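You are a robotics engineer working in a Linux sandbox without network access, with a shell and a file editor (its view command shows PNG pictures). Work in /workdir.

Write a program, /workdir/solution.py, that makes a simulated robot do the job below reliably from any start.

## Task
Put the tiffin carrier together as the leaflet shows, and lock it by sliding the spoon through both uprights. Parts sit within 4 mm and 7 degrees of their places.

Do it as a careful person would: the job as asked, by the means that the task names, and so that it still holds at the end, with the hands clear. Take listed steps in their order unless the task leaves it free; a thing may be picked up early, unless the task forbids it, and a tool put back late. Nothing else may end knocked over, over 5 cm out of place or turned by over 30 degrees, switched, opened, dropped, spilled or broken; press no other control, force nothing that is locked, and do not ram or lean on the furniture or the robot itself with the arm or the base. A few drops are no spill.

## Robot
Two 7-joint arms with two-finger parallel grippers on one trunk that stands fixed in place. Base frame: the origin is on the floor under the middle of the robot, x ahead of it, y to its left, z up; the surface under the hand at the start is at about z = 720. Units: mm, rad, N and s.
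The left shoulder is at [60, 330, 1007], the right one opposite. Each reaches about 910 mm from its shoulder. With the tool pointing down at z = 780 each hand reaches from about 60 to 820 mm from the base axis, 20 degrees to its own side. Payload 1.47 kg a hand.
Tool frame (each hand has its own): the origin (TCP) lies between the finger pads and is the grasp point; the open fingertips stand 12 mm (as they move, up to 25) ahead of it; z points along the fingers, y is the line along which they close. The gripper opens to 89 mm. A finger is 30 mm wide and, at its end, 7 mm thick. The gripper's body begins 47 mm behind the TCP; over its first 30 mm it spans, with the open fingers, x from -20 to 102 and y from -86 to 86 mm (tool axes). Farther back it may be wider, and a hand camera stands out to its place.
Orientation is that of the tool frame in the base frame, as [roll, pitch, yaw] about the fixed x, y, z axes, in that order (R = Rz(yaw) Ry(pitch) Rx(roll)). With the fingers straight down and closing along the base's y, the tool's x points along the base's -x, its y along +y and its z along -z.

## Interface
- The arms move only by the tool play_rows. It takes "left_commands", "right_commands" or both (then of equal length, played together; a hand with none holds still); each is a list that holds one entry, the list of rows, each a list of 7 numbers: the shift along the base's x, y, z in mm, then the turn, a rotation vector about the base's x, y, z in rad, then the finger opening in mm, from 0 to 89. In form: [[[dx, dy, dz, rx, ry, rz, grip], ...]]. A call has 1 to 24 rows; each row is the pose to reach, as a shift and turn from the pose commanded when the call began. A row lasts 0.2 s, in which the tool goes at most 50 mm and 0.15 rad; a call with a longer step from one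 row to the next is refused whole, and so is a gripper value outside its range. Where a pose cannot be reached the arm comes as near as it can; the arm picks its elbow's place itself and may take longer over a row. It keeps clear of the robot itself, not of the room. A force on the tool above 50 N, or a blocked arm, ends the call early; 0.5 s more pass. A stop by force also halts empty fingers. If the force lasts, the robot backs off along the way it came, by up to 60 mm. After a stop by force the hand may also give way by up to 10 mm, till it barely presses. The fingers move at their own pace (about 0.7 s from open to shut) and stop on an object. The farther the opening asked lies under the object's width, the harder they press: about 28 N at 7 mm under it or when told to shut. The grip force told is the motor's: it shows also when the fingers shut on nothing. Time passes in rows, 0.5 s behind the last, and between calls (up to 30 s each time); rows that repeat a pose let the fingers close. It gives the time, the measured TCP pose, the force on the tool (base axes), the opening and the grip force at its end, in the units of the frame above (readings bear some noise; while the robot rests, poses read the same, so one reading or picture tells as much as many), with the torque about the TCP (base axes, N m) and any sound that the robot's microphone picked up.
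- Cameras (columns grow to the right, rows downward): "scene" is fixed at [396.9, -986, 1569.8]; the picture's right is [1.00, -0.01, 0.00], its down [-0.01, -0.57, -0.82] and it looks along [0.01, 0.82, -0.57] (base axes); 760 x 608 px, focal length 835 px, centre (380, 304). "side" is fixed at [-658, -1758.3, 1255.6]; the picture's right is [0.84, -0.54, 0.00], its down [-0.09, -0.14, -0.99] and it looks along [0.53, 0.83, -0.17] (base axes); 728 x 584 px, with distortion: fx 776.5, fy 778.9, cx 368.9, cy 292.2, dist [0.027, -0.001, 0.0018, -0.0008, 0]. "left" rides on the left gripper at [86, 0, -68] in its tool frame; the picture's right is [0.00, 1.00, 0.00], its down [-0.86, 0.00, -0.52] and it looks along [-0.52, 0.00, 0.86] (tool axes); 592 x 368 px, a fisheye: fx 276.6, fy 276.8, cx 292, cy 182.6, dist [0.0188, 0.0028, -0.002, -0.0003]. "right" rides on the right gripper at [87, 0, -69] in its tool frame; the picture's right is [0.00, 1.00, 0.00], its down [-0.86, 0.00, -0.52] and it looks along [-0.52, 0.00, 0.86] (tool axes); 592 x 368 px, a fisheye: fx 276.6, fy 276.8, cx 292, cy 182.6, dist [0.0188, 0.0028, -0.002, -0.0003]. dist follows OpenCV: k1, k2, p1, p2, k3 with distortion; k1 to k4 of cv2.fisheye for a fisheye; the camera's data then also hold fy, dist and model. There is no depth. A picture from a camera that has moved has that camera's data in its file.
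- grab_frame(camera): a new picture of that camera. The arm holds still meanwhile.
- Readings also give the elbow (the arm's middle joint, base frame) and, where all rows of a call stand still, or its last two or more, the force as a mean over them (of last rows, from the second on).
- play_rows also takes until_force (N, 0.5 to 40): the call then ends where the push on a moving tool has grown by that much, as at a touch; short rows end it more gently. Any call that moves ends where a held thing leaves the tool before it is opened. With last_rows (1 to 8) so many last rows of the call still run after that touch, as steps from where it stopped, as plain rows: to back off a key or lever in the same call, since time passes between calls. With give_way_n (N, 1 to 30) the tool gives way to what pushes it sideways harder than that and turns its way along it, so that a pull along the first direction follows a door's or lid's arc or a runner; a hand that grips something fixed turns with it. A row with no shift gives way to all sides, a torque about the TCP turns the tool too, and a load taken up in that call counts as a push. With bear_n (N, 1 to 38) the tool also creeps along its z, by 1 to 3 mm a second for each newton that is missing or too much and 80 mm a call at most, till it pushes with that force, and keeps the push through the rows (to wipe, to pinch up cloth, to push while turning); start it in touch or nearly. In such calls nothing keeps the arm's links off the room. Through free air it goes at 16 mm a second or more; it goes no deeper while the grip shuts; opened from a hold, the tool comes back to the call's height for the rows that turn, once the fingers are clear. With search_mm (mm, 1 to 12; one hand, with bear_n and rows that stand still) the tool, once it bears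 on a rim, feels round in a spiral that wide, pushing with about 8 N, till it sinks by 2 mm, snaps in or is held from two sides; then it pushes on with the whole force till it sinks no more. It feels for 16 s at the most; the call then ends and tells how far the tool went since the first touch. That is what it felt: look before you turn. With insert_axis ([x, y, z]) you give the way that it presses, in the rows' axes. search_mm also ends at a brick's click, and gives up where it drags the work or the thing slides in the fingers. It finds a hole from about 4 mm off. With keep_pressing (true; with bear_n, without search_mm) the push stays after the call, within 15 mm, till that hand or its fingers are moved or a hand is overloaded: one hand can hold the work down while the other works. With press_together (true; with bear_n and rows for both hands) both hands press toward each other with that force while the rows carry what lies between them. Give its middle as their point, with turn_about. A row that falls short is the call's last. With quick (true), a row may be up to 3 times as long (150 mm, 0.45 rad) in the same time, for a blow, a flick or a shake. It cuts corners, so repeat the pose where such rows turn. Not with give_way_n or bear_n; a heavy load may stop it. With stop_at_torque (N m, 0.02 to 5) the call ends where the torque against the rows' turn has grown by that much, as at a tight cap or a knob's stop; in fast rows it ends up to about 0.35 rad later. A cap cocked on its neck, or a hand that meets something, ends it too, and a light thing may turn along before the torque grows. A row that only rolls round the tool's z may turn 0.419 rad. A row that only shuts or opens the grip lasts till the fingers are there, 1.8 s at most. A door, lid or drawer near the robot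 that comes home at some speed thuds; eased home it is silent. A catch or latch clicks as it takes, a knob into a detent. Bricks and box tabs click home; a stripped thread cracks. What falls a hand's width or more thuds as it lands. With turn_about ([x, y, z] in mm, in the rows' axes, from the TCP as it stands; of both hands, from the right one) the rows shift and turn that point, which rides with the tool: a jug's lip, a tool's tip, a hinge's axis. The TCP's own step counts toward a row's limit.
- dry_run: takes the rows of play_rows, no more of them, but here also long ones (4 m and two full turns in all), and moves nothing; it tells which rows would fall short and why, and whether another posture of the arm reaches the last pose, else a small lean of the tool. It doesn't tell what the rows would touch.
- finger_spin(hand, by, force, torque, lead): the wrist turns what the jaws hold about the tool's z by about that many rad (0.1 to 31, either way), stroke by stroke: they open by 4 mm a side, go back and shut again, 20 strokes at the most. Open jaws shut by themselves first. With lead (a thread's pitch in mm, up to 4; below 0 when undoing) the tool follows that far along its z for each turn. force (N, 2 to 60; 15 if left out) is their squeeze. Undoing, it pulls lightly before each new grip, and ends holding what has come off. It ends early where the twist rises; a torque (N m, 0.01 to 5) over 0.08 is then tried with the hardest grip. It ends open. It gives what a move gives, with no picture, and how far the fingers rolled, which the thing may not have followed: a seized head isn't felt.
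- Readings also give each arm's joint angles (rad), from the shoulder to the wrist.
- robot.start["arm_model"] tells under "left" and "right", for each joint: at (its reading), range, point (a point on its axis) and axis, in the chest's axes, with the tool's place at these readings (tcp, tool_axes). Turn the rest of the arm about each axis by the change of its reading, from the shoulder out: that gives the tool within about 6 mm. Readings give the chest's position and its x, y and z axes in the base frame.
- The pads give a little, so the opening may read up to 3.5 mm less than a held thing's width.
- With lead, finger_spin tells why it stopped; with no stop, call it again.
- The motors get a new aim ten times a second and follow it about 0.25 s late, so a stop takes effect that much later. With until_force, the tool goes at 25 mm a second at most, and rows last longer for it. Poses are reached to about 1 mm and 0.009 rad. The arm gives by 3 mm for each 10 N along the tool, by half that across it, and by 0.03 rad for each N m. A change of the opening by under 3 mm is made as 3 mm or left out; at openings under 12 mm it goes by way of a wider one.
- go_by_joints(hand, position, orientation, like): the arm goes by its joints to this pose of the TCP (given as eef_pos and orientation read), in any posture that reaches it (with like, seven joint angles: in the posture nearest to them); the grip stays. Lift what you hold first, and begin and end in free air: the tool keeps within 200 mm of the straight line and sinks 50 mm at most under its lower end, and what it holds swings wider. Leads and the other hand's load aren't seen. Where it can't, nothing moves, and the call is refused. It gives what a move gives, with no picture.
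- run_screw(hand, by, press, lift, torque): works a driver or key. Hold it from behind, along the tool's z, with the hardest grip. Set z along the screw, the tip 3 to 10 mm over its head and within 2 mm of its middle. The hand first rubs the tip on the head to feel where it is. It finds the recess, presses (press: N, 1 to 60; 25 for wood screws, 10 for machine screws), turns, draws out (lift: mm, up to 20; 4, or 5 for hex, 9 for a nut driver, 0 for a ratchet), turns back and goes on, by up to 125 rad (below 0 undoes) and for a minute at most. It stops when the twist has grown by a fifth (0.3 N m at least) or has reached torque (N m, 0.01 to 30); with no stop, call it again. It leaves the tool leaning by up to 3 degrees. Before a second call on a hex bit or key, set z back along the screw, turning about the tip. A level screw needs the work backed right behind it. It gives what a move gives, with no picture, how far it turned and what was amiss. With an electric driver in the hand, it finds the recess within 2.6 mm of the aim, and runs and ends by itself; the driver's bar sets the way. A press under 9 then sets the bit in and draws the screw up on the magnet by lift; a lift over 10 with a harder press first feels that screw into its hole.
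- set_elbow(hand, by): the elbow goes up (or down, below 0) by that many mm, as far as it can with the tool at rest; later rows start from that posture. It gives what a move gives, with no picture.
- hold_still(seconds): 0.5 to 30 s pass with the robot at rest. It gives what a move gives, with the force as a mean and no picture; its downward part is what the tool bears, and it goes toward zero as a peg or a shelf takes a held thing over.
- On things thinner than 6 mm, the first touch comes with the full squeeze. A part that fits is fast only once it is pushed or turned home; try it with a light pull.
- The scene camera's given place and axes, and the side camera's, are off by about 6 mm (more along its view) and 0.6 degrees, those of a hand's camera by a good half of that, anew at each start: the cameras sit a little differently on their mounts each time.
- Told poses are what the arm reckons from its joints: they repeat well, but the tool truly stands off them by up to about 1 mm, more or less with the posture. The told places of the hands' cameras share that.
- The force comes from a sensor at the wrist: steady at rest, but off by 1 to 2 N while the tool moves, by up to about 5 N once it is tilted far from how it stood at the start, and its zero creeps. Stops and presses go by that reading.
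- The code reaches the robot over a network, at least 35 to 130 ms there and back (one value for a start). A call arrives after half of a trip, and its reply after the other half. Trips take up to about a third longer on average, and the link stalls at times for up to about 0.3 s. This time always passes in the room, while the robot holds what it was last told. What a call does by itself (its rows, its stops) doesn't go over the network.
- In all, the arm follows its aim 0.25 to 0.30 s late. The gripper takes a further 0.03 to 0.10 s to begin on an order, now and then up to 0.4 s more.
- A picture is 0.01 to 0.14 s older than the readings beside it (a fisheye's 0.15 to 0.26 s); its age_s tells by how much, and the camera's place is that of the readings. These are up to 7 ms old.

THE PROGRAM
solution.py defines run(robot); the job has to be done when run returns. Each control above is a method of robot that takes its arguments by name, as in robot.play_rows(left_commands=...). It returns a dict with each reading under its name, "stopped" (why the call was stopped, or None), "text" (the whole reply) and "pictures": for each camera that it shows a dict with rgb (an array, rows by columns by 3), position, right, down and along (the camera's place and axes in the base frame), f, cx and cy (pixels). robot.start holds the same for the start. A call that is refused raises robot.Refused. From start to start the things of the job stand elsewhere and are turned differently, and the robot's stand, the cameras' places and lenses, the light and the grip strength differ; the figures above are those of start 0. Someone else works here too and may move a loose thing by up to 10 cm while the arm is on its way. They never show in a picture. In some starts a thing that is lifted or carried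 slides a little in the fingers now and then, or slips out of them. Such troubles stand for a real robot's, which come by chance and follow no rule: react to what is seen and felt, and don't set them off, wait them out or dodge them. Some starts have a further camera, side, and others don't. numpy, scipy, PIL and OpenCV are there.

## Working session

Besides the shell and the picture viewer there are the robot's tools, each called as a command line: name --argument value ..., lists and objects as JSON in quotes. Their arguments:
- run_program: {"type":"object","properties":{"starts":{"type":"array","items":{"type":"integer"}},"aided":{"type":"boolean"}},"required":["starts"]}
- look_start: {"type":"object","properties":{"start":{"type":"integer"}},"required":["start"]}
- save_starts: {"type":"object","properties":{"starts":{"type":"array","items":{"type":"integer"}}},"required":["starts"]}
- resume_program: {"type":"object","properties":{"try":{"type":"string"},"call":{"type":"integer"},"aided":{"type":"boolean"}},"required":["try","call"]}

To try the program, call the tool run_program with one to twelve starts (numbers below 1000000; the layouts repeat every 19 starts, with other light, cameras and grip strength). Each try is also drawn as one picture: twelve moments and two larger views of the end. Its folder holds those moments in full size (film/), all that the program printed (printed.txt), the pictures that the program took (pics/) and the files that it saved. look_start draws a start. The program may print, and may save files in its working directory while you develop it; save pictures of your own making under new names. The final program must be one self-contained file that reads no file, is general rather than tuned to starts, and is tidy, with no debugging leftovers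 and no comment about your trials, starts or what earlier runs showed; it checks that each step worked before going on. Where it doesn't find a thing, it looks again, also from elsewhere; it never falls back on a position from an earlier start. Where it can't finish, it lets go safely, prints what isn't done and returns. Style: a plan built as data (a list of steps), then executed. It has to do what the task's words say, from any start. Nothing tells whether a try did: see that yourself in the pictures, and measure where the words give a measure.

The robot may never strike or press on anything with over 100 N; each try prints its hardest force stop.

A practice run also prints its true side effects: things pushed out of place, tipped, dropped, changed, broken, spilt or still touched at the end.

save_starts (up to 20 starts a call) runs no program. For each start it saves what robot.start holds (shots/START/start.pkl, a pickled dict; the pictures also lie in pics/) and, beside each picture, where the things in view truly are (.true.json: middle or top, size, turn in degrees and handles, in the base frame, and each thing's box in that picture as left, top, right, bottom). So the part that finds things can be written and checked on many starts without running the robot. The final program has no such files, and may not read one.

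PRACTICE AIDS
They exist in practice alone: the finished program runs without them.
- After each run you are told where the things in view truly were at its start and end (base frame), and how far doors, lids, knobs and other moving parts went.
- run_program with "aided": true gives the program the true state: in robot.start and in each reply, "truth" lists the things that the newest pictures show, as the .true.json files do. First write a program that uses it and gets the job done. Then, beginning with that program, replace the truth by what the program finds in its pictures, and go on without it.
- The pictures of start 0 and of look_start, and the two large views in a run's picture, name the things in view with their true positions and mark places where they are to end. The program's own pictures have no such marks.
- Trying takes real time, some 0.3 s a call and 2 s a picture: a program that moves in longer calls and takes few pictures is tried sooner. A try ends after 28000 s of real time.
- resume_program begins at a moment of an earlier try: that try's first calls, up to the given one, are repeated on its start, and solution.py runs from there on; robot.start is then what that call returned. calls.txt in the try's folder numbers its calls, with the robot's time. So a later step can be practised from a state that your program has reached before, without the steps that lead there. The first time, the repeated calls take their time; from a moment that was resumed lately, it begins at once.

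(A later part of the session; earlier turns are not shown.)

```bash
cd /workdir && cat src/d_hand.py; cat dev/hook.py; cat dev/resume_clean.py
```

```text
# ---------------------------------------------------------------- the hands

LONGEST_REACH = 648.0                   # from the shoulder to the wrist
FOREARM_RADIUS = 48.0
EASY_POSTURE = np.array([-0.2, -0.3, 0.0, 2.05, 0.0, 1.4, -1.0])      # joint angles, with the hand over the table


def robot_front(points):
    """The x ahead of which these points of a load are clear of the trunk and, higher up, of the upper arms."""
    return 185 + np.interp(np.abs(points[:, 1]), (170, 260), (0, 70)) * np.interp(points[:, 2], (870, 940), (0, 1))


class Hand:
    """One arm: its readings, its camera's mount, its load and its moves."""

    def __init__(self, robot, name):
        self.robot, self.name = robot, name
        self.side = 1 if name == "left" else -1
        self.model, self.chest = robot.start["arm_model"][name], pose(robot.start["chest position"])
        self.shoulder = apply(self.chest, np.array(self.model["point"][0]))
        self.read(robot.start)
        self.aim, self.grip = self.tool, self.opening       # as last commanded
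        self.held, self.hold = None, None                   # the load and its pose in the tool frame
        self.cant = 0.0                                     # a flat load's roll, which the hold leaves out
        self.grasp = None                                   # the one in use
        self.cramped = False                                # whether the arm's posture has hindered a move
        self.lens = robot.start["pictures"][name]
        axes = np.column_stack([self.lens[axis] for axis in ("right", "down", "along")])
        self.told_mount = self.mount = inv(self.tool) @ pose(self.lens["position"], rotvec(axes))
        self.rest = pointing_down((300, self.side * 540 + 20, 1060), -self.side * 1.4)

    def read(self, reply):
        turn = Rotation.from_euler("xyz", reply[self.name + "_orientation"]).as_rotvec()
        self.tool = pose(reply[self.name + "_eef_pos"], turn)
        self.opening = reply[self.name + "_grip_width"]
        self.joints = np.array(reply[self.name + "_joint angles"])

    @property
    def load(self):
        """The pose of what is held."""
        return self.tool @ self.hold

    @property
    def awry(self):
        """Whether the load has turned over between the fingers."""
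        return bool(self.held) and self.opening < self.grasp.width[0]

    @property
    def parked(self):
        return gap(self.aim, self.rest) < 20

    def picture(self):
        return View(self, self.robot.grab_frame(camera=self.name)["pictures"][self.name]["rgb"])

    def bearing(self, T):
        return np.arctan2(*(T[:2, 3] - self.shoulder[:2])[::-1])

    def over(self, T, roll):
        """The tool pointing down at T, with the wrist rolled that far from its middle."""
        return pointing_down(T[:3, 3], self.bearing(T) + roll)

    def short_of_stop(self, T, start):
        """T, turned if need be so that the wrist can get there from start without rolling right round."""
        roll = wrap(yaw_of(start) - self.bearing(start)) + self.bearing(start) - self.bearing(T)
        return nudged(T, np.r_[np.zeros(5), np.clip(roll, -3, 3) - roll])

    def tool_at(self, joints):
        """Roughly where these joint angles put the tool."""
        T, model = self.chest, self.model
        for turn, point, axis in zip(joints - model["at"], np.array(model["point"]), np.array(model["axis"])):
            T = T @ pose(point, turn * axis) @ pose(-point)
        return T @ pose(model["tcp"], rotvec(np.transpose(model["tool_axes"])))

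    def wrist(self, T):
        back = T[:3, 3] - 247 * T[:3, 2]
        out = back - self.shoulder
        return back - 76 * unit(out - (out @ T[:3, 2]) * T[:3, 2])

    def forearm(self, T):
        """Points of the forearm's axis next to the wrist, as low as they can be."""
        wrist = self.wrist(T)
        return wrist + np.outer((0, 50, 100), unit(self.shoulder - wrist))

    def strain(self, T):
        """How awkward a tool pose is for this arm; infinite if out of reach. An empty hand plans with a margin."""
        reach = norm(self.wrist(T) - self.shoulder)
        if not 135 < reach < LONGEST_REACH - (0 if self.held else 2.5):
            return np.inf
        roll = abs(wrap(yaw_of(T) - self.bearing(T)))
        return (max(reach - 590, 0) / 30) ** 2 + (max(230 - reach, 0) / 40) ** 2 + (max(roll - 2.3, 0) / 0.4) ** 2

    def footprint(self, tools):
        """Points of the floor plan that the arm passes over at these tool poses."""
        joints = [(self.shoulder, self.wrist(T), T[:3, 3]) for T in tools]
        return np.vstack([np.linspace(a, b, 10)[:, :2] for chain in joints for a, b in zip(chain, chain[1:])])

    def route(self, waypoints, step, turn_step):
        """Tool poses along straight lines through the waypoints; the wrist rolls the way that is free."""
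        here, roll, poses = self.aim, self.side * self.joints[6], []
        for there in waypoints:
            yaws = np.array([yaw_of(here), yaw_of(there)])
            tilts = [rotvec(inv(pointing_down((0, 0, 0), yaw)) @ T) for yaw, T in zip(yaws, (here, there))]
            roll += wrap(yaws[0] - self.bearing(here) - roll)
            new_roll = roll + wrap(yaws[1] - self.bearing(there) - roll)
            if abs(new_roll) > np.pi and abs(wrap(yaws[1] - yaws[0])) + gap(here, there) / 300 > 0.6:
                new_roll = wrap(new_roll)
            turn = new_roll + self.bearing(there) - roll - self.bearing(here)
            count = int(max(1, np.ceil(gap(here, there) / step),
                            np.ceil((abs(turn) + norm(tilts[1] - tilts[0])) / turn_step)))
            for share in np.arange(1, count + 1) / count:
                position = here[:3, 3] + share * (there[:3, 3] - here[:3, 3])
                tilt = tilts[0] + share * (tilts[1] - tilts[0])
                poses.append(pointing_down(position, yaws[0] + share * turn) @ pose(turn=tilt))
            here, roll = there, new_roll
        return poses

    def commands(self, poses):
        rows, turn = [], np.zeros(3)
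        for T in poses:
            step = difference(T, self.aim)
            turn = min(step[3:], step[3:] - 2 * np.pi * unit(step[3:]), key=lambda option: norm(option - turn))
            rows.append([float(value) for value in (*step[:3], *turn, self.grip)])
        return {self.name + "_commands": [rows]}

    def can_follow(self, waypoints):
        try:
            reply = self.robot.dry_run(**self.commands(self.route(waypoints, 2000, 1.5)[:24]))
        except self.robot.Refused:
            return False
        self.cramped |= "at its end" in reply["text"]
        return "would fall short" not in reply["text"]

    def play(self, poses, **options):
        """Play up to 24 rows. True if they ran to their end, False after a touch."""
        try:
            reply = self.robot.play_rows(**self.commands(poses), **options)
        except self.robot.Refused as reason:
            raise Setback(f"the {self.name} arm has refused a move ({reason})")
        was_awry = self.awry
        self.read(reply)
        stop = reply["stopped"] or ""
        short = "out of reach" in reply["text"]
        self.cramped |= short and "stretched" not in reply["text"]
        if stop or short:
            self.aim = self.tool
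        else:                           # take up any drift beyond the motors' own coarseness
            error, coarseness = difference(self.tool, poses[-1]), np.repeat([0.6, 0.005], 3)
            self.aim = nudged(poses[-1], error - np.clip(error, -coarseness, coarseness))
        if self.held and ("left the tool" in stop or self.opening < min(self.grasp.width[0], 1.5)):
            part, self.held = self.held, None
            part.pose, part.fallen = part.lies[0].at(level((*self.load[:2, 3], TABLE), yaw_of(self.load))), True
            raise Setback(f"the {part.name} has left the fingers")
        if self.awry and not was_awry:
            raise Setback(f"the {self.held.name} has turned over in the fingers")
        if short:
            raise OutOfReach(f"the {self.name} arm has fallen short")
        if stop and "as was asked" not in stop:
            raise Setback(f"the {self.name} arm was stopped ({stop})")
        return not stop

    def follow(self, poses, touch=None):
        """Play these rows and come to rest. With touch (N), False if something was in the way."""
        poses, options = poses + poses[-1:] * 3, {"until_force": touch} if touch else {}
        return all(self.play(poses[i:i + 22], **options) for i in range(0, len(poses), 22))

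    def go(self, T, step=None, touch=None):
        step = step or (5 if touch else 25)
        return self.follow(self.route([T], step, min(step / 150, 0.11)), touch)

    def feel_to(self, T, step=None, touch=6.0):
        """Move where the way should be free, stopping at the first touch."""
        if not self.go(T, step=step, touch=touch):
            raise Setback(f"something is in the {self.name} hand's way")

    def aloft(self, T):
        """T at a height where the hand and its load clear everything on the table."""
        hanging = T[2, 3] - self.held.lowest(T @ self.hold) if self.held else 0
        if self.awry:
            hanging = self.held.length
        return self.within_reach(at_height(T, max(T[2, 3], TABLE + max(294, UPRIGHT_TOP + 34 + hanging))))

    def within_reach(self, T):
        """T, drawn toward the shoulder if it is too far out, or pushed ahead if the load is too near the robot."""
        inward = np.r_[unit(self.shoulder[:2] - T[:2, 3]), 0]
        while norm(self.wrist(T) - self.shoulder) > LONGEST_REACH - 2 and norm(self.shoulder[:2] - T[:2, 3]) > 300:
            T = pose(2 * inward) @ T
        load = apply(T @ self.hold, self.held.bulk) if self.held else np.zeros((0, 3))
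        return pose(((robot_front(load) - load[:, 0]).max(initial=0), 0, 0)) @ T

    def travel(self, T):
        """Go up and across to above T."""
        pace = (35, 0.11) if self.held else (42, 0.14)
        rows = [self.within_reach(row) for row in self.route([self.aloft(self.aim), self.aloft(T)], *pace)]
        self.follow(self.route(rows, 48, 0.145))

        self.grip = opening
        self.play([self.aim] * 2)

    def take(self, part, T):
        """Close the fingers on the part, which is at T."""
        grasp = self.grasp
        self.set_grip(0)
        if not grasp.width[0] < self.opening < grasp.width[1]:
            raise Setback(f"the {self.name} fingers have not closed on the {part.name}")
        self.held, self.hold, self.cant = part, inv(grasp.carrying) @ grasp.closing @ inv(self.tool) @ T, 0.0

    def note_hold(self, T):
        """The load has been seen at T."""
        self.hold = seen = inv(self.tool) @ T
        if self.held.profile:
            self.hold = unrolled(seen) @ rolled(np.pi * (seen[2, 2] < 0))
            self.cant = rotvec(inv(self.hold) @ seen)[0]

    def release(self):
        self.held = None
        if self.grasp and self.grip < self.grasp.opening:
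            self.set_grip(self.grasp.opening)

    def force(self):
        return np.array(self.robot.hold_still(seconds=0.5)[self.name + "_wrist_force"])

    def park(self):
        if not self.parked:
            self.travel(self.rest)

    def unwind(self):
        """Go by the joints, in small steps, to a posture that leaves them all room."""
        count = int(np.abs(EASY_POSTURE - self.joints).max() / 0.2) + 1
        for joints in np.linspace(self.joints, EASY_POSTURE, count + 1)[1:]:
            T = self.aloft(self.tool_at(joints))
            angles = Rotation.from_matrix(T[:3, :3]).as_euler("xyz")
            with contextlib.suppress(self.robot.Refused):
                self.read(self.robot.go_by_joints(hand=self.name, position=T[:3, 3].tolist(),
                                                  orientation=angles.tolist(), like=joints.tolist()))
        self.aim, self.cramped = self.tool, False


# ======== debug hook (dev builds only)
import pickle as _pk, time as _tm, traceback as _tb, base64 as _b64, zlib as _z
_LOG=[]; _S={'t':0,'job':None,'truth':None,'n':0,'rel':None,'ck':{}}
_RESUME=None
def _f(a,n=1): return '['+' '.join('%.*f'%(n,v) for v in a)+']'
def _say(*a): _LOG.append(('say','%d %.0fs '%(_S['n'],_S['t'])+' '.join(map(str,a))))
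_print=print
def print(*a): _print(*a); _say('PRINT',*a)
_DZ={'leaflet':133,'spoon':-1.6,'lid':13,'handle':36.3,'carrier':99,'deep tin':31,'medium tin':26,'shallow tin':21}
def _true(name):
    key={'carrier':'frame'}.get(name,name).split()[0]
    for t in _S['truth'] or []:
        if key in t['name']: return t
def _err(part,T):
    t=_true(part.name)
    if not t: return ''
    c=apply(T,np.array([0,96*(part.name=='leaflet'),_DZ[part.name]]))
    return 'err %s yaw %.1f tilt %.1f/%s'%(_f(c-t['centre']),np.degrees(wrap(yaw_of(T)-np.radians(t['yaw']),part.period or 1e-9)),np.degrees(tilt_of(T)),t['tilt'])
class _Robot:
    def __init__(s,r,start): s.r=r; s.start=start; s.Refused=r.Refused
    def __getattr__(s,n):
        def call(**k):
            _S['n']+=1
            try: r=getattr(s.r,n)(**k)
            except s.Refused as e: _say('REFUSED',n,e); raise
            _S['t']=r.get('time',_S['t'])
            if r.get('truth'): _S['truth']=r.get('truth')
            if n=='go_by_joints': _say('joints',r[k['hand']+'_joint angles'])
            if n=='dry_run' and 'short' in r['text']: _say('dry',r['text'][:200])
            if n in('play_rows','hold_still'):
                j=_S['job']; h=[x for x in ('left','right') if x+'_commands' in k]; h=h[0] if h else j.hand.name
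                extra=[l[:90] for l in r['text'].split('\n') if l and not l.startswith(('time','left_','right_','chest','left joints','head pan','right joints','stopped in row','truth'))]
                if r['stopped'] or extra or n=='hold_still': _say(n,(r['stopped'] or '')[:70],extra,_f(r[h+'_eef_pos']),'F',_f(r[h+'_wrist_force'],2),'w',r[h+'_grip_width'])
                t=j.part and r.get('truth') and _true(j.part.name)
                if t:
                    T=pose(r[h+'_eef_pos'],Rotation.from_euler('xyz',r[h+'_orientation']).as_rotvec())
                    held=j.hand and j.hand.held
                    rel=np.r_[apply(inv(T),np.array(t['centre'])) if held else t['centre'],np.degrees(wrap(np.radians(t['yaw'])-(yaw_of(T) if held else 0))),t['tilt']]
                    if _S['rel'] is None or np.abs(rel-_S['rel']).max()>1.9:
                        _S['rel']=rel; _say('   TRUE',j.part.name,'in tool' if held else 'at',_f(rel),t['foot_top_z'],'tool',_f(T[:3,3],0),'w',r[h+'_grip_width'])
            return r
        return call
_picture=Hand.picture
def _pic(s):
    v=_picture(s); j=_S['job']; v.index=sum(e[0]=='view' for e in _LOG)
    _LOG.append(('view',dict(i=v.index,hand=s.name,tool=v.tool,mount=s.mount,opening=s.opening,held=s.held and s.held.name,hold=s.hold,truth=_S['truth'],jpg=cv2.imencode('.png',v.rgb)[1],loose={k:p.pose for k,p in j.loose.items()},carrier=j.carrier.pose)))
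    return v
Hand.picture=_pic
_fit=fit
def fit(shape,start,views,*a,**k):
    f=_fit(shape,start,views,*a,**k); _S.setdefault('fits',[]).append(f); return f
def _ff(f): return '%.2f%s%d'%(f.merit,_f(f.confirmed/(f.shown+3),2),f.seen)
def _wrap(name,after):
    old=getattr(Job,name)
    def new(s,*a,**k):
        _S['fits']=[]; _S['hold']=s.hand.hold
        try: r=old(s,*a,**k)
        except Setback:
            _say(name,'raised',[_ff(f) for f in _S['fits'][-4:]]); raise
        after(s,r,*a,**k); return r
    setattr(Job,name,new)
def _best(): return ' '.join(_ff(f) for f in sorted(_S['fits'],key=lambda f:-f.merit)[:2])
_wrap('spot',lambda s,r,p,views,region=None:_say('spot',p.name,[v.index for v in views],r,' '.join('%d:'%(100*h)+_ff(f) for h,f in (_S['cands'] if region else [])),'last',_ff(_S['fits'][-1]) if _S['fits'] else '',*((_f(p.pose[:3,3]),'%.1f'%np.degrees(yaw_of(p.pose)),_err(p,p.pose)) if p.pose is not None else ())))
_wrap('measure_hold',lambda s,r,v,j:_say('hold',[w.index for w in v],s.hand.held.name,'kept',_ff(_S['fits'][0]),'slid',_ff(max(_S['fits'][1:],key=lambda f:f.merit)),'NEW' if s.hand.hold is not _S['hold'] else '',_f(s.hand.hold[:3,3]),_f(np.degrees(rotvec(pose(turn=(np.pi,0,0))@s.hand.hold))),'cant %.0f'%np.degrees(s.hand.cant),'w',s.hand.opening,_err(s.hand.held,s.hand.load)))
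_wrap('align',lambda s,r,views:_say('align',_best(),_f(s.carrier.pose[:2,3]),'%.1f'%np.degrees(yaw_of(s.carrier.pose)),_err(s.carrier,s.carrier.pose)))
_wrap('check_carrier',lambda s,r,v:_say('check',[w.index for w in v],_best(),_f(difference(_S['fits'][-1].pose,s.carrier.pose)[:2])))
_wrap('post_watcher',lambda s,r,t:_say('watcher',_f(s.idle.aim[:3,3]),'%.0f'%np.degrees(yaw_of(s.idle.aim)),_best(),_S['fits'] and _f(difference(_S['fits'][-1].pose,s.carrier.pose)*(1,1,1,57,57,57))))
def _truly(s):
    t,c=_true(s.part.name),_true('carrier')
    return 'TRULY %s yaw %.0f tilt %s'%(_f(apply(inv(level(np.array(c['centre'])-99*UP,np.radians(c['yaw']))),np.array(t['centre'])-_DZ[s.part.name]*UP)),np.degrees(wrap(np.radians(t['yaw']-c['yaw']),np.pi)),t['tilt']) if t and c else ''
_wrap('take_stock',lambda s,r:s.hand.held or _say('home',s.part.name,r,_f(s.progress(s.part.pose)[1:],2),_truly(s)))
_wrap('choose_grasp',lambda s,r:_say('=== grasp',s.part.name,s.hand.name,_f(s.hand.grasp.closing[:3,3]),_f(s.hand.grasp.closing[:3,2],2),_f(s.hand.grasp.closing[:3,0],2),'twin %.0f'%np.degrees(yaw_of(r))))
_wrap('meet',lambda s,r,o:_say('=== meet',r is not None,*[(h.name,_f(h.tool[:3,3],0),'z',_f(h.tool[:3,2],2),'x',_f(h.tool[:3,0],2)) for h in (s.hand,s.idle)]))
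_wrap('tell_side',lambda s,r:_say('=== side',[_ff(f) for f in _S['fits'][-2:]],_err(s.part,s.hand.load)))
_wrap('hand_over',lambda s,r:_say('=== handed over',r,s.hand.name,_err(s.part,s.hand.load)))
_wrap('rests_on_bowl',lambda s,r,p,v:_say('=== face up',r,_best(),'rim %.1f'%(apply(_S['fits'][-1].pose,np.array([BOWL_X,0,0]))[2]-720),_err(p,p.pose)))
_wrap('drag',lambda s,r:_say('=== dragged to',_f(s.part.pose[:3,3]),_err(s.part,s.part.pose)))
_wrap('put_down',lambda s,r,p:_say('=== put down',r,_f(s.part.pose[:3,3])))
_unwind=Hand.unwind
def _unwound(s): _say('=== unwind',s.name); _unwind(s); _say('=== unwound',_f(s.tool[:3,3]))
Hand.unwind=_unwound
_cand=Job.search
def _cands(s,*a): _S['cands']=_cand(s,*a); return _S['cands']
Job.search=_cands
_let=Job.let_go
def _let_go(s,T): _say('let go',_f((inv(s.carrier.pose)@s.hand.load)[:3,3]),_truly(s)); _let(s,T)
Job.let_go=_let_go
_carry=Job.attempt
def _carry_out(s,step):
    if s.step is step and s.attempts[step.part]: return _carry(s,step)
    _S['ck'][step.part]=dict(n=_S['n'],hands=[{k:getattr(h,k) for k in ('mount','aim','grip','tool','opening','joints')} for h in s.hands],hand=s.hands.index(s.hand),loose={k:p.pose for k,p in s.loose.items()},carrier=s.carrier.pose,first=s.first_places,rest=s.spoon_rest.pose,seat=s.seat,leaflet=s.leaflet.pose)
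    _say('######## STEP',step.part); _carry(s,step)
Job.attempt=_carry_out
_init=Job.__init__
def _new(s,r): _init(s,r); _S['job']=s
Job.__init__=_new
_run=run
def run(robot):
    start=robot.start
    if _RESUME:
        start,name,ck=_pk.loads(_z.decompress(_b64.b64decode(_RESUME))); _S['n']=ck['n']
        def survey(s):
            for h,d in zip(s.hands,ck['hands']):
                h.__dict__.update(d)
                if 'aim' not in d: h.read(robot.start); h.aim,h.grip=h.tool,h.opening
            for k,T in ck['loose'].items(): s.loose[k].pose=T
            s.hand=s.hands[ck['hand']]; s.carrier.pose=ck['carrier']; s.first_places=ck['first'] if 'rest' in ck else np.array([T[:2,3] for T in ck['first'].values()]); s.spoon_rest.pose=ck['rest'] if 'rest' in ck else ck['first']['spoon']; s.seat=ck.get('seat',np.zeros(3))
        done=PLAN[:[st.part for st in PLAN].index(name)]
        def survey2(s):
            for st in done: s.step=st; s.carrier.pose=s.loose[st.part].pose=np.eye(4); s.add_to_carrier()
            survey(s); s.leaflet.pose=ck.get('leaflet')
            if ck.get('fallen'): s.loose[name].fallen=True; s.attempts[name]=1; s.step=None
        Job.survey=survey2
    t0=_tm.process_time()
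    try: _run(_Robot(robot,start))
    except Exception: print(_tb.format_exc())
    finally:
        _say('cpu %.0f'%(_tm.process_time()-t0))
        open('log.txt','w').write('\n'.join(e[1] for e in _LOG if e[0]=='say')+'\n')
        _pk.dump(({k:v for k,v in start.items()},[e[1] for e in _LOG if e[0]=='view']),open('views.pkl','wb'))
        _pk.dump(_S['ck'],open('ck.pkl','wb'))
# usage: resume_clean.py RUN STEP CALL x y [extra]: builds a debug solution that resumes a clean run with that part fallen near x y
import sys,zlib,base64,subprocess; sys.path.insert(0,'/workdir/dev')
from clean import *
d,name,n=sys.argv[1],sys.argv[2],int(sys.argv[3]); job,start=surveyed(d)
start=dict(start); start['pictures']={k:{**p,'rgb':np.zeros_like(p['rgb'])} for k,p in start['pictures'].items() if k in('left','right')}
loose={k:p.pose for k,p in job.loose.items() if k in [s.part for s in PLAN][[s.part for s in PLAN].index(name):]}
loose[name]=job.loose[name].lies[0].at(level((float(sys.argv[4]),float(sys.argv[5]),TABLE)))
ck=dict(n=n,hands=[dict(mount=h.mount) for h in job.hands],hand=0,loose=loose,carrier=job.carrier.pose,first=job.first_places,rest=job.spoon_rest.pose,leaflet=job.leaflet.pose,fallen=True)
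subprocess.run(['/workdir/dev/build.sh','dev/hook.py',*sys.argv[6:]],cwd='/workdir')
s=open('/workdir/solution.py').read().replace('_RESUME=None','_RESUME=%r'%base64.b64encode(zlib.compress(pickle.dumps((start,name,ck)))).decode()); open('/workdir/solution.py','w').write(s)
```

```bash
cd /workdir && wc runs/029_start172/log.txt && cat runs/029_start172/printed.txt | cut -c1-200 | head -40; ls runs/029_start172 | head
```

```text
  308  6930 40443 runs/029_start172/log.txt
Setback: something is in the left hand's way.
Setback: something is in the left hand's way.
Setback: something is in the right hand's way.
Setback: the spoon has left the fingers.
Setback: the carrier is not where it was.
Setback: the carrier is not where it was.
Setback: the carrier is not where it was.
Setback: the carrier is not where it was.
Setback: the spoon has turned over in the fingers.
Setback: the carrier is not where it was.
Setback: the carrier is not where it was.
Setback: the carrier is not where it was.
Setback: the carrier is not where it was.
Setback: the carrier is not where it was.
Setback: the carrier is not where it was.
Setback: the spoon has turned over in the fingers.
Setback: the spoon has left the fingers.
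Stopping: the spoon cannot be found. Not done: spoon.
calls.txt
ck.pkl
film
film.png
log.txt
pics
printed.txt
solution.py
views.pkl
```

```bash
cd /workdir && cut -c1-220 runs/029_start172/log.txt | sed -n 1,130p
```

```text
550 0s ######## STEP spoon
551 1445s    TRUE spoon at [590.0 154.0 723.0 112.0 180.0] [720.0, 726.0] tool [390 268 1057] w 45.8
560 1459s spot carrier [0, 1, 2, 3] True  last 0.40[0.38 0.43]1711 [499.7 102.3 720.0] 149.2 err [-1.3 -0.7 -0.0] yaw 0.2 tilt 0.0/0
560 1459s spot spoon [0, 1, 2, 3] True 1:0.34[0.46 0.20]59 1:0.65[0.58 0.70]460 3:0.18[0.26 0.12]331 4:0.19[0.13 0.31]354 4:0.19[0.14 0.27]503 5:0.69[0.58 0.82]459 0:0.09[0.11 0.06]417 last 0.09[0.11 0.06]417 [589.7 154.
564 1478s spot spoon [4, 5] True 1:0.35[0.36 0.32]247 1:0.62[0.53 0.72]230 0:0.68[0.56 0.81]227 last 0.68[0.56 0.81]227 [590.3 154.3 721.7] 112.5 err [0.4 0.3 -2.9] yaw 0.5 tilt 2.2/180
564 1478s === face up False 0.67[0.56 0.82]687 rim -1.3 err [0.4 0.3 -2.9] yaw 0.5 tilt 2.2/180
564 1478s home spoon False [-69.11 196.32 0.64] TRULY [-50.0 -89.6 4.6] yaw -37 tilt 180
565 1478s === grasp spoon left [71.7 0.0 25.0] [0.00 -0.00 -1.00] [1.00 0.00 0.00] twin 0
571 1500s spot spoon [6] True 1:0.29[0.34 0.19]164 1:0.63[0.52 0.63]60 0:0.71[0.54 0.81]60 last 0.71[0.54 0.81]60 [588.7 153.9 720.7] 111.6 err [-1.2 -0.2 -3.8] yaw -0.4 tilt 3.0/180
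573 1505s play_rows stopped in row 11 (left hand): the force on the tool changed by as muc [] [561.5 221.6 750.4] F [0.00 -0.30 1.20] w 0.0
573 1505s PRINT Setback: something is in the left hand's way.
584 1528s spot carrier [7, 8, 9, 10] True  last 0.45[0.42 0.49]1553 [499.5 102.2 720.0] 149.2 err [-1.5 -0.8 -0.0] yaw 0.2 tilt 0.0/0
584 1528s spot spoon [7, 8, 9, 10] True 1:0.60[0.56 0.63]466 3:0.19[0.17 0.19]318 4:0.28[0.27 0.26]121 4:0.21[0.22 0.19]326 0:0.66[0.55 0.82]465 last 0.66[0.55 0.82]465 [590.1 155.5 720.6] 112.9 err [-0.9 0.5 -4.0] yaw -
588 1547s spot spoon [11, 12] True 1:0.34[0.35 0.30]248 1:0.62[0.52 0.72]230 0:0.69[0.57 0.82]227 last 0.69[0.57 0.82]227 [591.0 155.2 721.2] 112.8 err [0.0 0.1 -3.4] yaw -0.2 tilt 2.8/180
588 1547s === face up False 0.66[0.55 0.81]693 rim -2.3 err [0.0 0.1 -3.4] yaw -0.2 tilt 2.8/180
588 1547s home spoon False [-69.40 197.31 0.64] TRULY [-50.4 -90.9 4.6] yaw -36 tilt 180
589 1547s === grasp spoon left [71.7 -0.0 25.0] [0.00 0.00 -1.00] [-1.00 0.00 0.00] twin 0
594 1564s spot spoon [13] True 1:0.28[0.46 0.17]107 1:0.68[0.69 0.63]123 0:0.77[0.68 0.85]126 last 0.77[0.68 0.85]126 [590.5 155.5 721.3] 112.9 err [-0.5 0.5 -3.3] yaw -0.1 tilt 2.1/180
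596 1570s play_rows stopped in row 12 (left hand): the force on the tool changed by as muc [] [562.9 222.4 750.1] F [0.40 -0.40 0.80] w 0.0
596 1570s PRINT Setback: something is in the left hand's way.
606 1587s spot carrier [14, 15, 16, 17] True  last 0.46[0.43 0.49]1528 [499.5 102.2 720.0] 149.1 err [-1.5 -0.8 -0.0] yaw 0.1 tilt 0.0/0
606 1587s spot spoon [14, 15, 16, 17] True 1:0.60[0.55 0.65]460 3:0.19[0.18 0.19]315 4:0.28[0.34 0.21]122 4:0.32[0.40 0.24]117 0:0.66[0.54 0.82]459 last 0.66[0.54 0.82]459 [590.5 155.5 720.5] 112.5 err [-0.5 0.5 -4.1] ya
610 1605s spot spoon [18, 19] True 1:0.34[0.34 0.31]247 1:0.60[0.50 0.72]230 0:0.67[0.55 0.81]227 last 0.67[0.55 0.81]227 [591.1 155.5 720.7] 112.5 err [0.1 0.4 -3.9] yaw 0.5 tilt 2.5/180
610 1605s === face up False 0.66[0.54 0.83]686 rim -2.5 err [0.1 0.4 -3.9] yaw 0.5 tilt 2.5/180
610 1605s home spoon False [-69.07 197.99 0.64] TRULY [-50.4 -90.9 4.6] yaw -37 tilt 180
612 1612s === grasp spoon right [-85.8 0.0 24.8] [0.56 -0.00 -0.83] [-0.00 -1.00 0.00] twin 0
616 1628s spot spoon [20] True 1:0.34[0.35 0.30]205 1:0.51[0.50 0.48]175 0:0.67[0.56 0.78]171 last 0.67[0.56 0.78]171 [591.0 156.1 720.8] 112.7 err [-0.0 1.1 -3.8] yaw 0.7 tilt 1.3/180
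619 1634s spot spoon [21] True  last 0.61[0.56 0.62]153 [591.3 155.4 721.3] 112.8 err [0.3 0.3 -3.3] yaw 0.8 tilt 0.9/180
621 1638s play_rows stopped in row 9 (right hand): the force on the tool changed by as muc [] [623.5 78.8 745.6] F [0.30 -1.30 -0.10] w 0.0
621 1638s    TRUE spoon at [592.0 155.0 723.0 112.0 180.0] [720.0, 726.0] tool [624 79 746] w 0.0
623 1643s === dragged to [591.3 155.4 721.3] err [-0.7 0.3 -3.3] yaw 0.8 tilt 0.9/180
633 1661s spot carrier [22, 23, 24, 25] False  last 0.27[0.24 0.30]1738 [499.5 102.2 720.0] 149.1 err [-1.5 -0.8 -0.0] yaw 0.1 tilt 0.0/0
633 1661s spot carrier [22, 23, 24, 25] False 1:0.27[0.25 0.30]1750 0:0.27[0.24 0.30]1738 last 0.27[0.24 0.30]1738 [499.5 102.2 720.0] 149.1 err [-1.5 -0.8 -0.0] yaw 0.1 tilt 0.0/0
633 1661s spot spoon [22, 23, 24, 25] True 1:0.53[0.44 0.63]431 3:0.23[0.17 0.29]290 4:0.19[0.16 0.20]406 4:0.21[0.21 0.19]569 0:0.58[0.47 0.72]429 last 0.58[0.47 0.72]429 [592.0 156.2 719.4] 112.4 err [-0.0 1.2 -5.2] ya
638 1702s spot spoon [26, 27] True 1:0.35[0.36 0.31]247 1:0.63[0.52 0.77]230 5:0.68[0.56 0.82]228 0:0.67[0.55 0.82]227 last 0.67[0.55 0.82]227 [592.0 155.5 720.3] 112.7 err [0.1 0.5 -4.3] yaw 0.7 tilt 1.4/180
638 1702s === face up False 0.61[0.50 0.76]656 rim -2.0 err [0.1 0.5 -4.3] yaw 0.7 tilt 1.4/180
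638 1702s home spoon False [-69.86 198.63 0.63] TRULY [-51.2 -91.4 4.6] yaw -37 tilt 180
640 1710s === grasp spoon right [-85.8 0.0 24.8] [0.56 -0.00 -0.83] [0.00 1.00 0.00] twin 0
645 1726s spot spoon [28] True 1:0.21[0.18 0.22]154 1:0.36[0.57 0.19]161 0:0.52[0.54 0.42]159 last 0.52[0.54 0.42]159 [592.6 155.5 719.7] 112.4 err [0.6 0.5 -4.9] yaw 0.4 tilt 0.7/180
648 1733s spot spoon [29] True  last 0.46[0.57 0.33]140 [592.3 155.7 720.4] 112.2 err [0.3 0.7 -4.2] yaw 0.2 tilt 0.5/180
650 1737s play_rows stopped in row 9 (right hand): the force on the tool changed by as muc [] [623.9 78.8 745.4] F [0.10 -1.20 -0.40] w 0.0
652 1742s === dragged to [592.3 155.7 720.4] err [1.3 -0.3 -4.2] yaw 0.2 tilt 0.5/180
663 1765s spot carrier [30, 31, 32, 33] False  last 0.27[0.24 0.31]1746 [499.5 102.2 720.0] 149.1 err [-1.5 -0.8 -0.0] yaw 0.1 tilt 0.0/0
663 1765s spot carrier [30, 31, 32, 33] False 1:0.27[0.25 0.30]1756 0:0.27[0.24 0.31]1746 last 0.27[0.24 0.31]1746 [499.5 102.2 720.0] 149.1 err [-1.5 -0.8 -0.0] yaw 0.1 tilt 0.0/0
663 1765s spot spoon [30, 31, 32, 33] True 1:0.50[0.42 0.61]439 3:0.24[0.18 0.29]296 4:0.20[0.15 0.28]412 4:0.21[0.21 0.19]573 0:0.54[0.45 0.66]436 last 0.54[0.45 0.66]436 [592.1 156.8 719.1] 112.5 err [1.1 0.8 -5.5] yaw
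668 1806s spot spoon [34, 35] True 1:0.33[0.34 0.29]247 1:0.60[0.49 0.72]230 0:0.66[0.53 0.82]227 last 0.66[0.53 0.82]227 [591.9 156.5 719.3] 112.6 err [0.9 0.5 -5.3] yaw 0.6 tilt 1.0/180
668 1806s === face up False 0.58[0.48 0.74]663 rim -2.1 err [0.9 0.5 -5.3] yaw 0.6 tilt 1.0/180
668 1806s home spoon False [-69.23 199.81 0.64] TRULY [-49.8 -91.8 4.6] yaw -37 tilt 180
670 1814s === grasp spoon right [77.2 5.5 24.8] [-0.40 -0.40 -0.83] [0.71 -0.71 0.00] twin 0
676 1831s spot spoon [36] True 1:0.27[0.22 0.27]99 1:0.43[0.40 0.42]99 0:0.49[0.42 0.53]98 last 0.49[0.42 0.53]98 [590.8 156.7 718.9] 112.3 err [-0.2 0.6 -5.7] yaw 0.3 tilt 1.0/180
678 1837s play_rows stopped in row 12 (right hand): the force on the tool changed by as mu [] [556.5 226.5 748.1] F [1.80 -0.40 0.00] w 0.0
678 1837s PRINT Setback: something is in the right hand's way.
689 1857s spot carrier [37, 38, 39, 40] False  last 0.28[0.26 0.30]1733 [499.5 102.2 720.0] 149.1 err [-1.5 -0.8 -0.0] yaw 0.1 tilt 0.0/0
689 1857s spot carrier [37, 38, 39, 40] False 1:0.28[0.27 0.30]1730 0:0.28[0.26 0.30]1733 last 0.28[0.26 0.30]1733 [499.5 102.2 720.0] 149.1 err [-1.5 -0.8 -0.0] yaw 0.1 tilt 0.0/0
689 1857s spot spoon [37, 38, 39, 40] True 1:0.53[0.44 0.65]432 3:0.24[0.18 0.26]283 4:0.20[0.29 0.13]584 4:0.21[0.21 0.19]568 0:0.59[0.48 0.74]432 last 0.59[0.48 0.74]432 [592.0 157.8 717.7] 112.5 err [-0.0 1.8 -6.9] ya
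694 1898s spot spoon [41, 42] True 1:0.35[0.36 0.31]247 1:0.60[0.49 0.72]230 0:0.65[0.53 0.81]227 last 0.65[0.53 0.81]227 [592.1 157.3 718.9] 112.7 err [0.1 1.3 -5.7] yaw 0.7 tilt 1.4/180
694 1898s === face up False 0.61[0.49 0.78]658 rim -3.1 err [0.1 1.3 -5.7] yaw 0.7 tilt 1.4/180
694 1898s home spoon False [-68.97 200.55 0.63] TRULY [-50.7 -92.3 4.6] yaw -37 tilt 180
696 1906s === grasp spoon right [-85.8 0.0 24.8] [0.56 -0.00 -0.83] [-0.00 -1.00 0.00] twin 0
700 1921s spot spoon [43] True 1:0.33[0.34 0.29]204 1:0.51[0.52 0.45]175 0:0.61[0.49 0.73]173 last 0.61[0.49 0.73]173 [591.4 156.5 719.9] 112.1 err [-0.6 0.5 -4.7] yaw 0.1 tilt 0.0/180
703 1927s spot spoon [44] True  last 0.56[0.49 0.60]145 [590.7 156.2 720.3] 112.2 err [-1.3 0.2 -4.3] yaw 0.2 tilt 0.2/180
705 1931s play_rows stopped in row 7 (right hand): the force on the tool changed by as muc [] [622.8 78.8 745.6] F [0.10 -1.40 -1.10] w 0.0
705 1931s    TRUE spoon at [592.0 157.0 723.0 112.0 180.0] [720.0, 726.0] tool [623 79 746] w 0.0
707 1936s === dragged to [590.7 156.2 720.3] err [-1.3 -0.8 -4.3] yaw 0.2 tilt 0.2/180
717 1954s spot carrier [45, 46, 47, 48] False  last 0.27[0.25 0.30]1752 [499.5 102.2 720.0] 149.1 err [-1.5 -0.8 -0.0] yaw 0.1 tilt 0.0/0
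717 1954s spot carrier [45, 46, 47, 48] False 1:0.28[0.26 0.29]1753 0:0.27[0.25 0.30]1752 last 0.27[0.25 0.30]1752 [499.5 102.2 720.0] 149.1 err [-1.5 -0.8 -0.0] yaw 0.1 tilt 0.0/0
717 1954s spot spoon [45, 46, 47, 48] True 1:0.53[0.44 0.64]433 3:0.24[0.18 0.27]284 4:0.20[0.16 0.23]409 4:0.21[0.16 0.25]417 0:0.56[0.46 0.70]434 last 0.56[0.46 0.70]434 [591.9 158.2 719.2] 112.4 err [-0.0 1.1 -5.4] ya
722 1995s spot spoon [49, 50] True 1:0.35[0.36 0.32]247 1:0.61[0.52 0.69]230 0:0.68[0.56 0.83]227 last 0.68[0.56 0.83]227 [591.7 158.0 720.3] 112.5 err [-0.3 0.9 -4.3] yaw 0.5 tilt 2.3/180
722 1995s === face up False 0.60[0.49 0.77]662 rim -2.6 err [-0.3 0.9 -4.3] yaw 0.5 tilt 2.3/180
722 1995s home spoon False [-68.31 199.50 0.64] TRULY [-50.2 -93.2 4.6] yaw -37 tilt 180
724 2003s === grasp spoon right [-85.8 0.0 24.8] [0.56 -0.00 -0.83] [0.00 1.00 0.00] twin 0
729 2020s spot spoon [51] True 1:0.21[0.18 0.19]127 1:0.28[0.48 0.13]162 0:0.46[0.53 0.33]155 last 0.46[0.53 0.33]155 [592.7 158.5 719.8] 111.8 err [0.7 1.4 -4.8] yaw -0.2 tilt 1.3/180
732 2026s spot spoon [52] True  last 0.42[0.55 0.29]145 [592.4 158.3 720.3] 111.5 err [0.4 1.2 -4.3] yaw -0.5 tilt 1.0/180
734 2030s play_rows stopped in row 8 (right hand): the force on the tool changed by as muc [] [623.0 81.0 745.6] F [-0.20 -1.50 -1.00] w 0.0
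736 2035s === dragged to [592.4 158.3 720.3] err [0.4 0.2 -4.3] yaw -0.5 tilt 1.0/180
747 2058s spot carrier [53, 54, 55, 56] False  last 0.27[0.26 0.28]1755 [499.5 102.2 720.0] 149.1 err [-1.5 -0.8 -0.0] yaw 0.1 tilt 0.0/0
747 2058s spot carrier [53, 54, 55, 56] False 1:0.27[0.26 0.27]1756 0:0.27[0.26 0.28]1755 last 0.27[0.26 0.28]1755 [499.5 102.2 720.0] 149.1 err [-1.5 -0.8 -0.0] yaw 0.1 tilt 0.0/0
747 2058s spot spoon [53, 54, 55, 56] True 1:0.30[0.36 0.23]135 1:0.49[0.42 0.58]433 3:0.24[0.19 0.26]145 4:0.19[0.15 0.24]405 4:0.20[0.15 0.27]410 0:0.55[0.45 0.69]434 last 0.55[0.45 0.69]434 [592.4 159.4 718.7] 112.3 e
752 2099s spot spoon [57, 58] True 1:0.34[0.36 0.30]247 1:0.62[0.51 0.76]230 0:0.67[0.54 0.83]227 last 0.67[0.54 0.83]227 [592.2 158.4 719.8] 112.5 err [0.2 0.4 -4.8] yaw 0.5 tilt 1.7/180
752 2099s === face up False 0.58[0.47 0.74]661 rim -3.0 err [0.2 0.4 -4.8] yaw 0.5 tilt 1.7/180
752 2099s home spoon False [-68.46 200.20 0.64] TRULY [-49.7 -94.0 4.6] yaw -37 tilt 180
753 2099s === grasp spoon left [30.0 -0.0 25.0] [0.00 0.00 -1.00] [-1.00 0.00 0.00] twin 0
758 2116s spot spoon [59] True 1:0.30[0.41 0.18]46 1:0.66[0.62 0.66]154 0:0.73[0.62 0.85]172 last 0.73[0.62 0.85]172 [591.5 158.9 719.8] 112.3 err [-0.5 0.8 -4.8] yaw 0.3 tilt 1.1/180
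761 2122s spot spoon [60] True  last 0.82[0.83 0.77]150 [591.7 158.3 720.8] 112.4 err [-0.3 0.3 -3.8] yaw 0.4 tilt 1.3/180
763 2125s play_rows stopped in row 5 (left hand): the force on the tool changed by as much [] [580.4 186.5 745.2] F [0.10 -0.10 0.40] w 24.1
766 2130s    TRUE spoon in tool [30.0 -0.3 22.8 179.6 180.0] [744.0, 750.0] tool [580 186 769] w 8.0
767 2130s hold [61] spoon kept 0.71[0.73 0.56]99 slid 0.71[0.74 0.55]98 NEW [29.8 -0.2 24.8] [0.4 -0.0 179.8] cant 0 w 8.0 err [-0.1 0.1 -3.6] yaw 0.2 tilt 1.1/180
769 2136s    TRUE spoon in tool [29.5 0.4 23.0 178.6 135.0] [1077.0, 1104.0] tool [382 -120 1107] w 8.0
772 2142s    TRUE spoon in tool [-51.4 1.3 109.8 -0.8 135.0] [1077.0, 1104.0] tool [316 -191 1167] w 88.9
772 2142s === meet True ('left', '[382 -120 1107]', 'z', '[-0.35 -0.61 -0.71]', 'x', '[0.87 -0.50 -0.00]') ('right', '[316 -191 1167]', 'z', '[0.36 0.61 -0.70]', 'x', '[-0.86 0.50 0.00]')
774 2142s hold [62, 63] spoon kept 0.62[0.59 0.62]218 slid 0.66[0.64 0.65]229 NEW [28.4 -0.4 25.7] [-0.6 -0.0 -180.0] cant -0 w 8.0 err [-2.4 -1.7 -3.5] yaw 1.0 tilt 44.6/135
775 2147s    TRUE spoon in tool [382.6 37.2 -30.9 68.6 135.0] [1077.0, 1104.0] tool [300 -520 1059] w 88.9
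775 2147s === side ['0.17[0.55 0.06]121', '0.69[0.70 0.63]107'] err [-1.2 0.3 -1.2] yaw 1.0 tilt 135.4/135
775 2147s === put down False [591.7 158.3 720.8]
777 2153s    TRUE spoon in tool [30.5 -0.0 22.4 -179.5 163.0] [1069.0, 1087.0] tool [403 -122 1099] w 8.0
778 2155s play_rows stopped in row 8 (left hand): the held thing left the tool; the comman ['heard: thud'] [410.5 -123.0 1095.7] F [0.70 -0.50 1.00] w 0.0
778 2155s    TRUE spoon in tool [22.7 218.9 303.8 -179.4 6.0] [716.0, 728.0] tool [410 -123 1096] w 0.0
778 2155s meet raised []
778 2155s hand_over raised []
778 2155s PRINT Setback: the spoon has left the fingers.
779 2156s    TRUE spoon at [418.0 -155.0 722.0 57.0 1.0] [717.0, 726.0] tool [411 -123 1096] w 24.1
789 2173s spot spoon [64, 65, 66, 67] True 1:0.31[0.34 0.21]62 1:0.71[0.69 0.72]451 5:0.71[0.69 0.72]451 0:0.23[0.27 0.19]473 last 0.23[0.27 0.19]473 [419.1 -153.4 722.5] 57.1 err [1.1 1.6 -1.1] yaw 0.1 tilt 0.0/1
795 2191s spot spoon [68, 69] True 1:0.48[0.51 0.43]226 1:0.66[0.63 0.66]214 5:0.67[0.64 0.67]213 0:0.67[0.64 0.66]214 last 0.67[0.64 0.66]214 [418.2 -152.8 722.7] 56.9 err [0.2 2.2 -0.9] yaw -0.1 tilt 0.9/1
795 2191s === face up True 0.68[0.64 0.72]667 rim 3.5 err [0.2 2.2 -0.9] yaw -0.1 tilt 0.9/1
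795 2191s home spoon False [43.52 312.66 1.53] TRULY [-61.7 263.9 3.6] yaw 88 tilt 1
796 2191s === grasp spoon right [-30.0 -0.0 25.0] [0.00 0.00 -1.00] [-1.00 0.00 0.00] twin 0
801 2211s spot spoon [70] True 1:0.40[0.34 0.44]186 1:0.58[0.55 0.57]164 0:0.61[0.58 0.60]168 last 0.61[0.58 0.60]168 [418.9 -154.8 723.2] 57.1 err [1.0 0.2 -0.4] yaw 0.1 tilt 1.4/1
804 2216s spot spoon [71] True  last 0.70[0.68 0.68]171 [418.5 -155.4 724.5] 57.1 err [0.5 -0.4 0.9] yaw 0.1 tilt 1.0/1
806 2220s play_rows stopped in row 8 (right hand): the force on the tool changed by as muc [] [401.9 -180.8 745.6] F [0.80 -0.80 -1.10] w 24.1
809 2225s    TRUE spoon in tool [-30.4 -0.4 23.8 179.9 1.0] [741.0, 750.0] tool [402 -181 769] w 8.0
810 2225s hold [72] spoon kept 0.53[0.53 0.21]101 slid 0.49[0.63 0.00]98 NEW [-30.3 -0.3 21.5] [1.4 -0.0 179.8] cant -0 w 8.0 err [-0.1 -0.0 0.7] yaw -0.1 tilt 1.8/1
810 2225s === put down False [418.5 -155.4 724.5]
814 2235s    TRUE spoon in tool [-141.5 123.4 130.5 27.3 1.0] [1083.0, 1092.0] tool [451 64 1161] w 88.9
815 2237s    TRUE spoon in tool [-72.2 -0.5 134.2 -0.0 1.0] [1083.0, 1091.0] tool [480 -29 1180] w 88.9
815 2237s === meet True ('right', '[480 -179 1112]', 'z', '[0.00 -0.02 -1.00]', 'x', '[0.01 -1.00 0.02]') ('left', '[480 -29 1180]', 'z', '[-0.00 -0.41 -0.91]', 'x', '[-0.00 0.91 -0.41]')
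817 2237s hold [73, 74] spoon kept 0.72[0.63 0.80]180 slid 0.73[0.63 0.82]180 NEW [-30.8 0.1 23.3] [-0.7 -0.0 -180.0] cant 0 w 8.0 err [0.2 1.2 -0.7] yaw 0.5 tilt 0.5/1
818 2241s    TRUE spoon in tool [-74.0 -0.0 87.7 -0.3 1.0] [1083.0, 1091.0] tool [478 -46 1136] w 45.5
820 2241s hold [75, 76] spoon kept 0.66[0.62 0.66]178 slid 0.66[0.62 0.67]178 NEW [-30.6 0.1 22.7] [-0.5 -0.0 -179.9] cant -0 w 8.0 err [0.1 0.9 -0.1] yaw 0.6 tilt 0.6/1
821 2245s    TRUE spoon in tool [-73.5 0.4 43.1 -0.5 1.0] [1083.0, 1091.0] tool [478 -65 1095] w 45.5
823 2248s    TRUE spoon in tool [-29.9 0.3 23.8 -179.5 1.0] [1083.0, 1091.0] tool [480 -180 1111] w 24.1
824 2251s    TRUE spoon in tool [-30.2 0.2 93.8 -179.5 1.0] [1083.0, 1091.0] tool [479 -179 1181] w 24.1
825 2256s    TRUE spoon in tool [389.2 59.7 -20.4 18.1 1.0] [1083.0, 1091.0] tool [308 -504 1065] w 24.1
826 2257s    TRUE spoon in tool [395.2 112.7 -26.6 10.9 1.0] [1083.0, 1091.0] tool [300 -520 1059] w 24.1
827 2257s hold [77] spoon kept 0.47[0.34 0.57]61 slid 0.47[0.35 0.58]61 NEW [-73.5 -0.2 41.7] [-0.0 -24.1 -0.2] cant 0 w 26.9 err [-0.2 0.7 -0.1] yaw -0.7 tilt 0.7/1
827 2257s === handed over True left err [-0.2 0.7 -0.1] yaw -0.7 tilt 0.7/1
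828 2259s    TRUE spoon in tool [-73.6 0.1 43.3 0.5 1.0] [1083.0, 1091.0] tool [478 -65 1095] w 26.9
829 2259s hold [78] spoon kept 0.46[0.34 0.56]61 slid 0.48[0.48 0.37]36  [-73.5 -0.2 41.7] [-0.0 -24.1 -0.2] cant 0 w 26.9 err [-0.3 0.8 -0.2] yaw -0.7 tilt 0.7/1
836 2286s play_rows stopped in row 7 (left hand): the force on the tool changed by as much [] [629.6 166.8 753.3] F [0.20 -0.40 -0.30] w 26.9
836 2286s let go [-35.0 -194.4 25.5] TRULY [-33.5 -192.8 25.6] yaw -59 tilt 0
837 2287s    TRUE spoon at [629.0 251.0 744.0 -90.0 0.0] [741.0, 747.0] tool [630 167 753] w 46.5
```

```bash
cd /workdir && cut -c1-220 runs/029_start172/log.txt | tail -32
```

```text
1047 2797s spot carrier [148, 149] True  last 0.39[0.35 0.45]1547 [499.5 102.2 720.0] 148.6 err [-1.5 -0.9 -0.0] yaw -0.4 tilt 0.0/0
1047 2797s PRINT Setback: the carrier is not where it was.
1049 2800s hold [150] spoon kept 0.61[0.57 0.59]82 slid 0.61[0.57 0.59]82  [-77.7 1.0 21.8] [0.0 -12.6 0.4] cant -17 w 25.2 err [0.5 -2.0 0.2] yaw -0.1 tilt 0.5/18
1052 2804s hold [151] spoon kept 0.45[0.40 0.45]82 slid 0.50[0.48 0.45]81  [-77.7 1.0 21.8] [0.0 -12.6 0.4] cant -17 w 25.2 err [1.4 -1.6 0.0] yaw -0.4 tilt 0.1/18
1054 2808s hold [152] spoon kept 0.65[0.57 0.69]82 slid 0.71[0.66 0.71]80  [-77.7 1.0 21.8] [0.0 -12.6 0.4] cant -17 w 25.2 err [1.4 -2.5 -0.0] yaw -0.6 tilt 0.1/18
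1054 2808s spot carrier [152] False 1:0.28[0.27 0.28]616 0:0.28[0.27 0.28]616 last 0.28[0.27 0.28]616 [499.5 102.2 720.0] 148.6 err [-1.5 -0.9 -0.0] yaw -0.4 tilt 0.0/0
1056 2819s hold [153] spoon kept 0.47[0.31 0.73]82 slid 0.53[0.38 0.75]80  [-77.7 1.0 21.8] [0.0 -12.6 0.4] cant -17 w 25.2 err [0.8 -2.4 -0.2] yaw 0.2 tilt 0.1/18
1058 2823s hold [154] spoon kept 0.57[0.52 0.56]82 slid 0.60[0.57 0.56]81  [-77.7 1.0 21.8] [0.0 -12.6 0.4] cant -17 w 25.2 err [0.7 -2.4 0.4] yaw 0.2 tilt 0.0/18
1058 2823s spot carrier [153, 154] True  last 0.39[0.35 0.44]1550 [499.7 102.0 720.0] 148.6 err [-1.3 -1.0 -0.0] yaw -0.4 tilt 0.0/0
1058 2823s spot carrier [153, 154] True  last 0.39[0.35 0.44]1550 [499.7 102.0 720.0] 148.6 err [-1.3 -1.1 -0.0] yaw -0.4 tilt 0.0/0
1058 2823s PRINT Setback: the carrier is not where it was.
1060 2826s hold [155] spoon kept 0.56[0.52 0.55]82 slid 0.60[0.56 0.57]81  [-77.7 1.0 21.8] [0.0 -12.6 0.4] cant -17 w 25.2 err [0.6 -2.5 0.4] yaw 0.2 tilt 0.0/18
1063 2831s hold [156] spoon kept 0.40[0.32 0.45]82 slid 0.48[0.45 0.44]80  [-77.7 1.0 21.8] [0.0 -12.6 0.4] cant -17 w 25.2 err [1.7 -1.5 0.0] yaw -0.6 tilt 0.2/18
1064 2834s    TRUE spoon in tool [-67.0 -0.2 42.5 0.2 91.0] [945.0, 1029.0] tool [433 14 1014] w 5.6
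1064 2834s PRINT Setback: the spoon has turned over in the fingers.
1065 2837s    TRUE spoon in tool [-65.1 0.4 47.7 0.1 91.0] [1049.0, 1144.0] tool [433 14 1128] w 5.6
1066 2837s measure_hold raised ['0.00[0.09 0.28]20', '0.25[0.16 0.22]31', '0.32[0.19 0.41]33', '0.00[0.06 0.14]19']
1069 2851s    TRUE spoon in tool [-62.3 0.5 51.9 0.8 91.0] [1007.0, 1145.0] tool [357 -198 1128] w 5.6
1070 2852s play_rows stopped in row 5 (left hand): the held thing left the tool; the comman ['heard: thud, thud, thud'] [358.6 -201.2 1103.7] F [0.20 0.30 -0.10] w 0.0
1070 2852s    TRUE spoon in tool [129.6 6.9 548.5 149.7 109.0] [464.0, 645.0] tool [359 -201 1104] w 0.0
1070 2852s put_down raised []
1070 2852s take_stock raised []
1070 2852s PRINT Setback: the spoon has left the fingers.
1071 2854s play_rows  ['heard: thud'] [358.6 -201.1 1104.1] F [-0.20 0.00 0.20] w 45.8
1071 2854s    TRUE spoon at [385.0 5.0 2.0 -133.0 1.0] [-3.0, 6.0] tool [359 -201 1104] w 45.8
1081 2869s spot spoon [158, 159, 160, 161] False 1:0.24[0.46 0.10]139 1:0.24[0.39 0.15]399 0:0.06[0.06 0.06]464 last 0.06[0.06 0.06]464 [436.3 -199.6 745.6] -179.2 err [51.3 -204.6 742.0] yaw -46.2 tilt 0.0/1
1099 2922s spot carrier [162, 163, 164, 165, 166, 167] True 1:0.38[0.38 0.37]1655 0:0.38[0.38 0.38]1657 last 0.38[0.38 0.38]1657 [499.7 101.7 720.0] 148.6 err [-1.3 -1.3 -0.0] yaw -0.4 tilt 0.0/0
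1099 2922s spot spoon [162, 163, 164, 165, 166, 167] False 1:0.22[0.25 0.15]205 1:0.22[0.29 0.16]318 3:0.15[0.19 0.10]255 4:0.27[0.22 0.32]359 4:0.20[0.15 0.27]338 0:0.05[0.04 0.05]332 last 0.05[0.04 0.05]332 [436.3 -199
1117 2999s spot carrier [168, 169, 170, 171, 172, 173] True 1:0.37[0.35 0.38]2232 0:0.38[0.34 0.42]2225 last 0.38[0.34 0.42]2225 [500.0 101.7 720.0] 149.2 err [-1.0 -1.3 -0.0] yaw 0.2 tilt 0.0/0
1117 2999s spot spoon [168, 169, 170, 171, 172, 173] False 1:0.24[0.29 0.19]236 1:0.22[0.31 0.16]297 3:0.17[0.24 0.11]354 4:0.22[0.20 0.24]478 4:0.21[0.17 0.24]509 0:0.07[0.05 0.06]271 last 0.07[0.05 0.06]271 [436.3 -199
1117 2999s PRINT Stopping: the spoon cannot be found. Not done: spoon.
1119 3034s cpu 528
```

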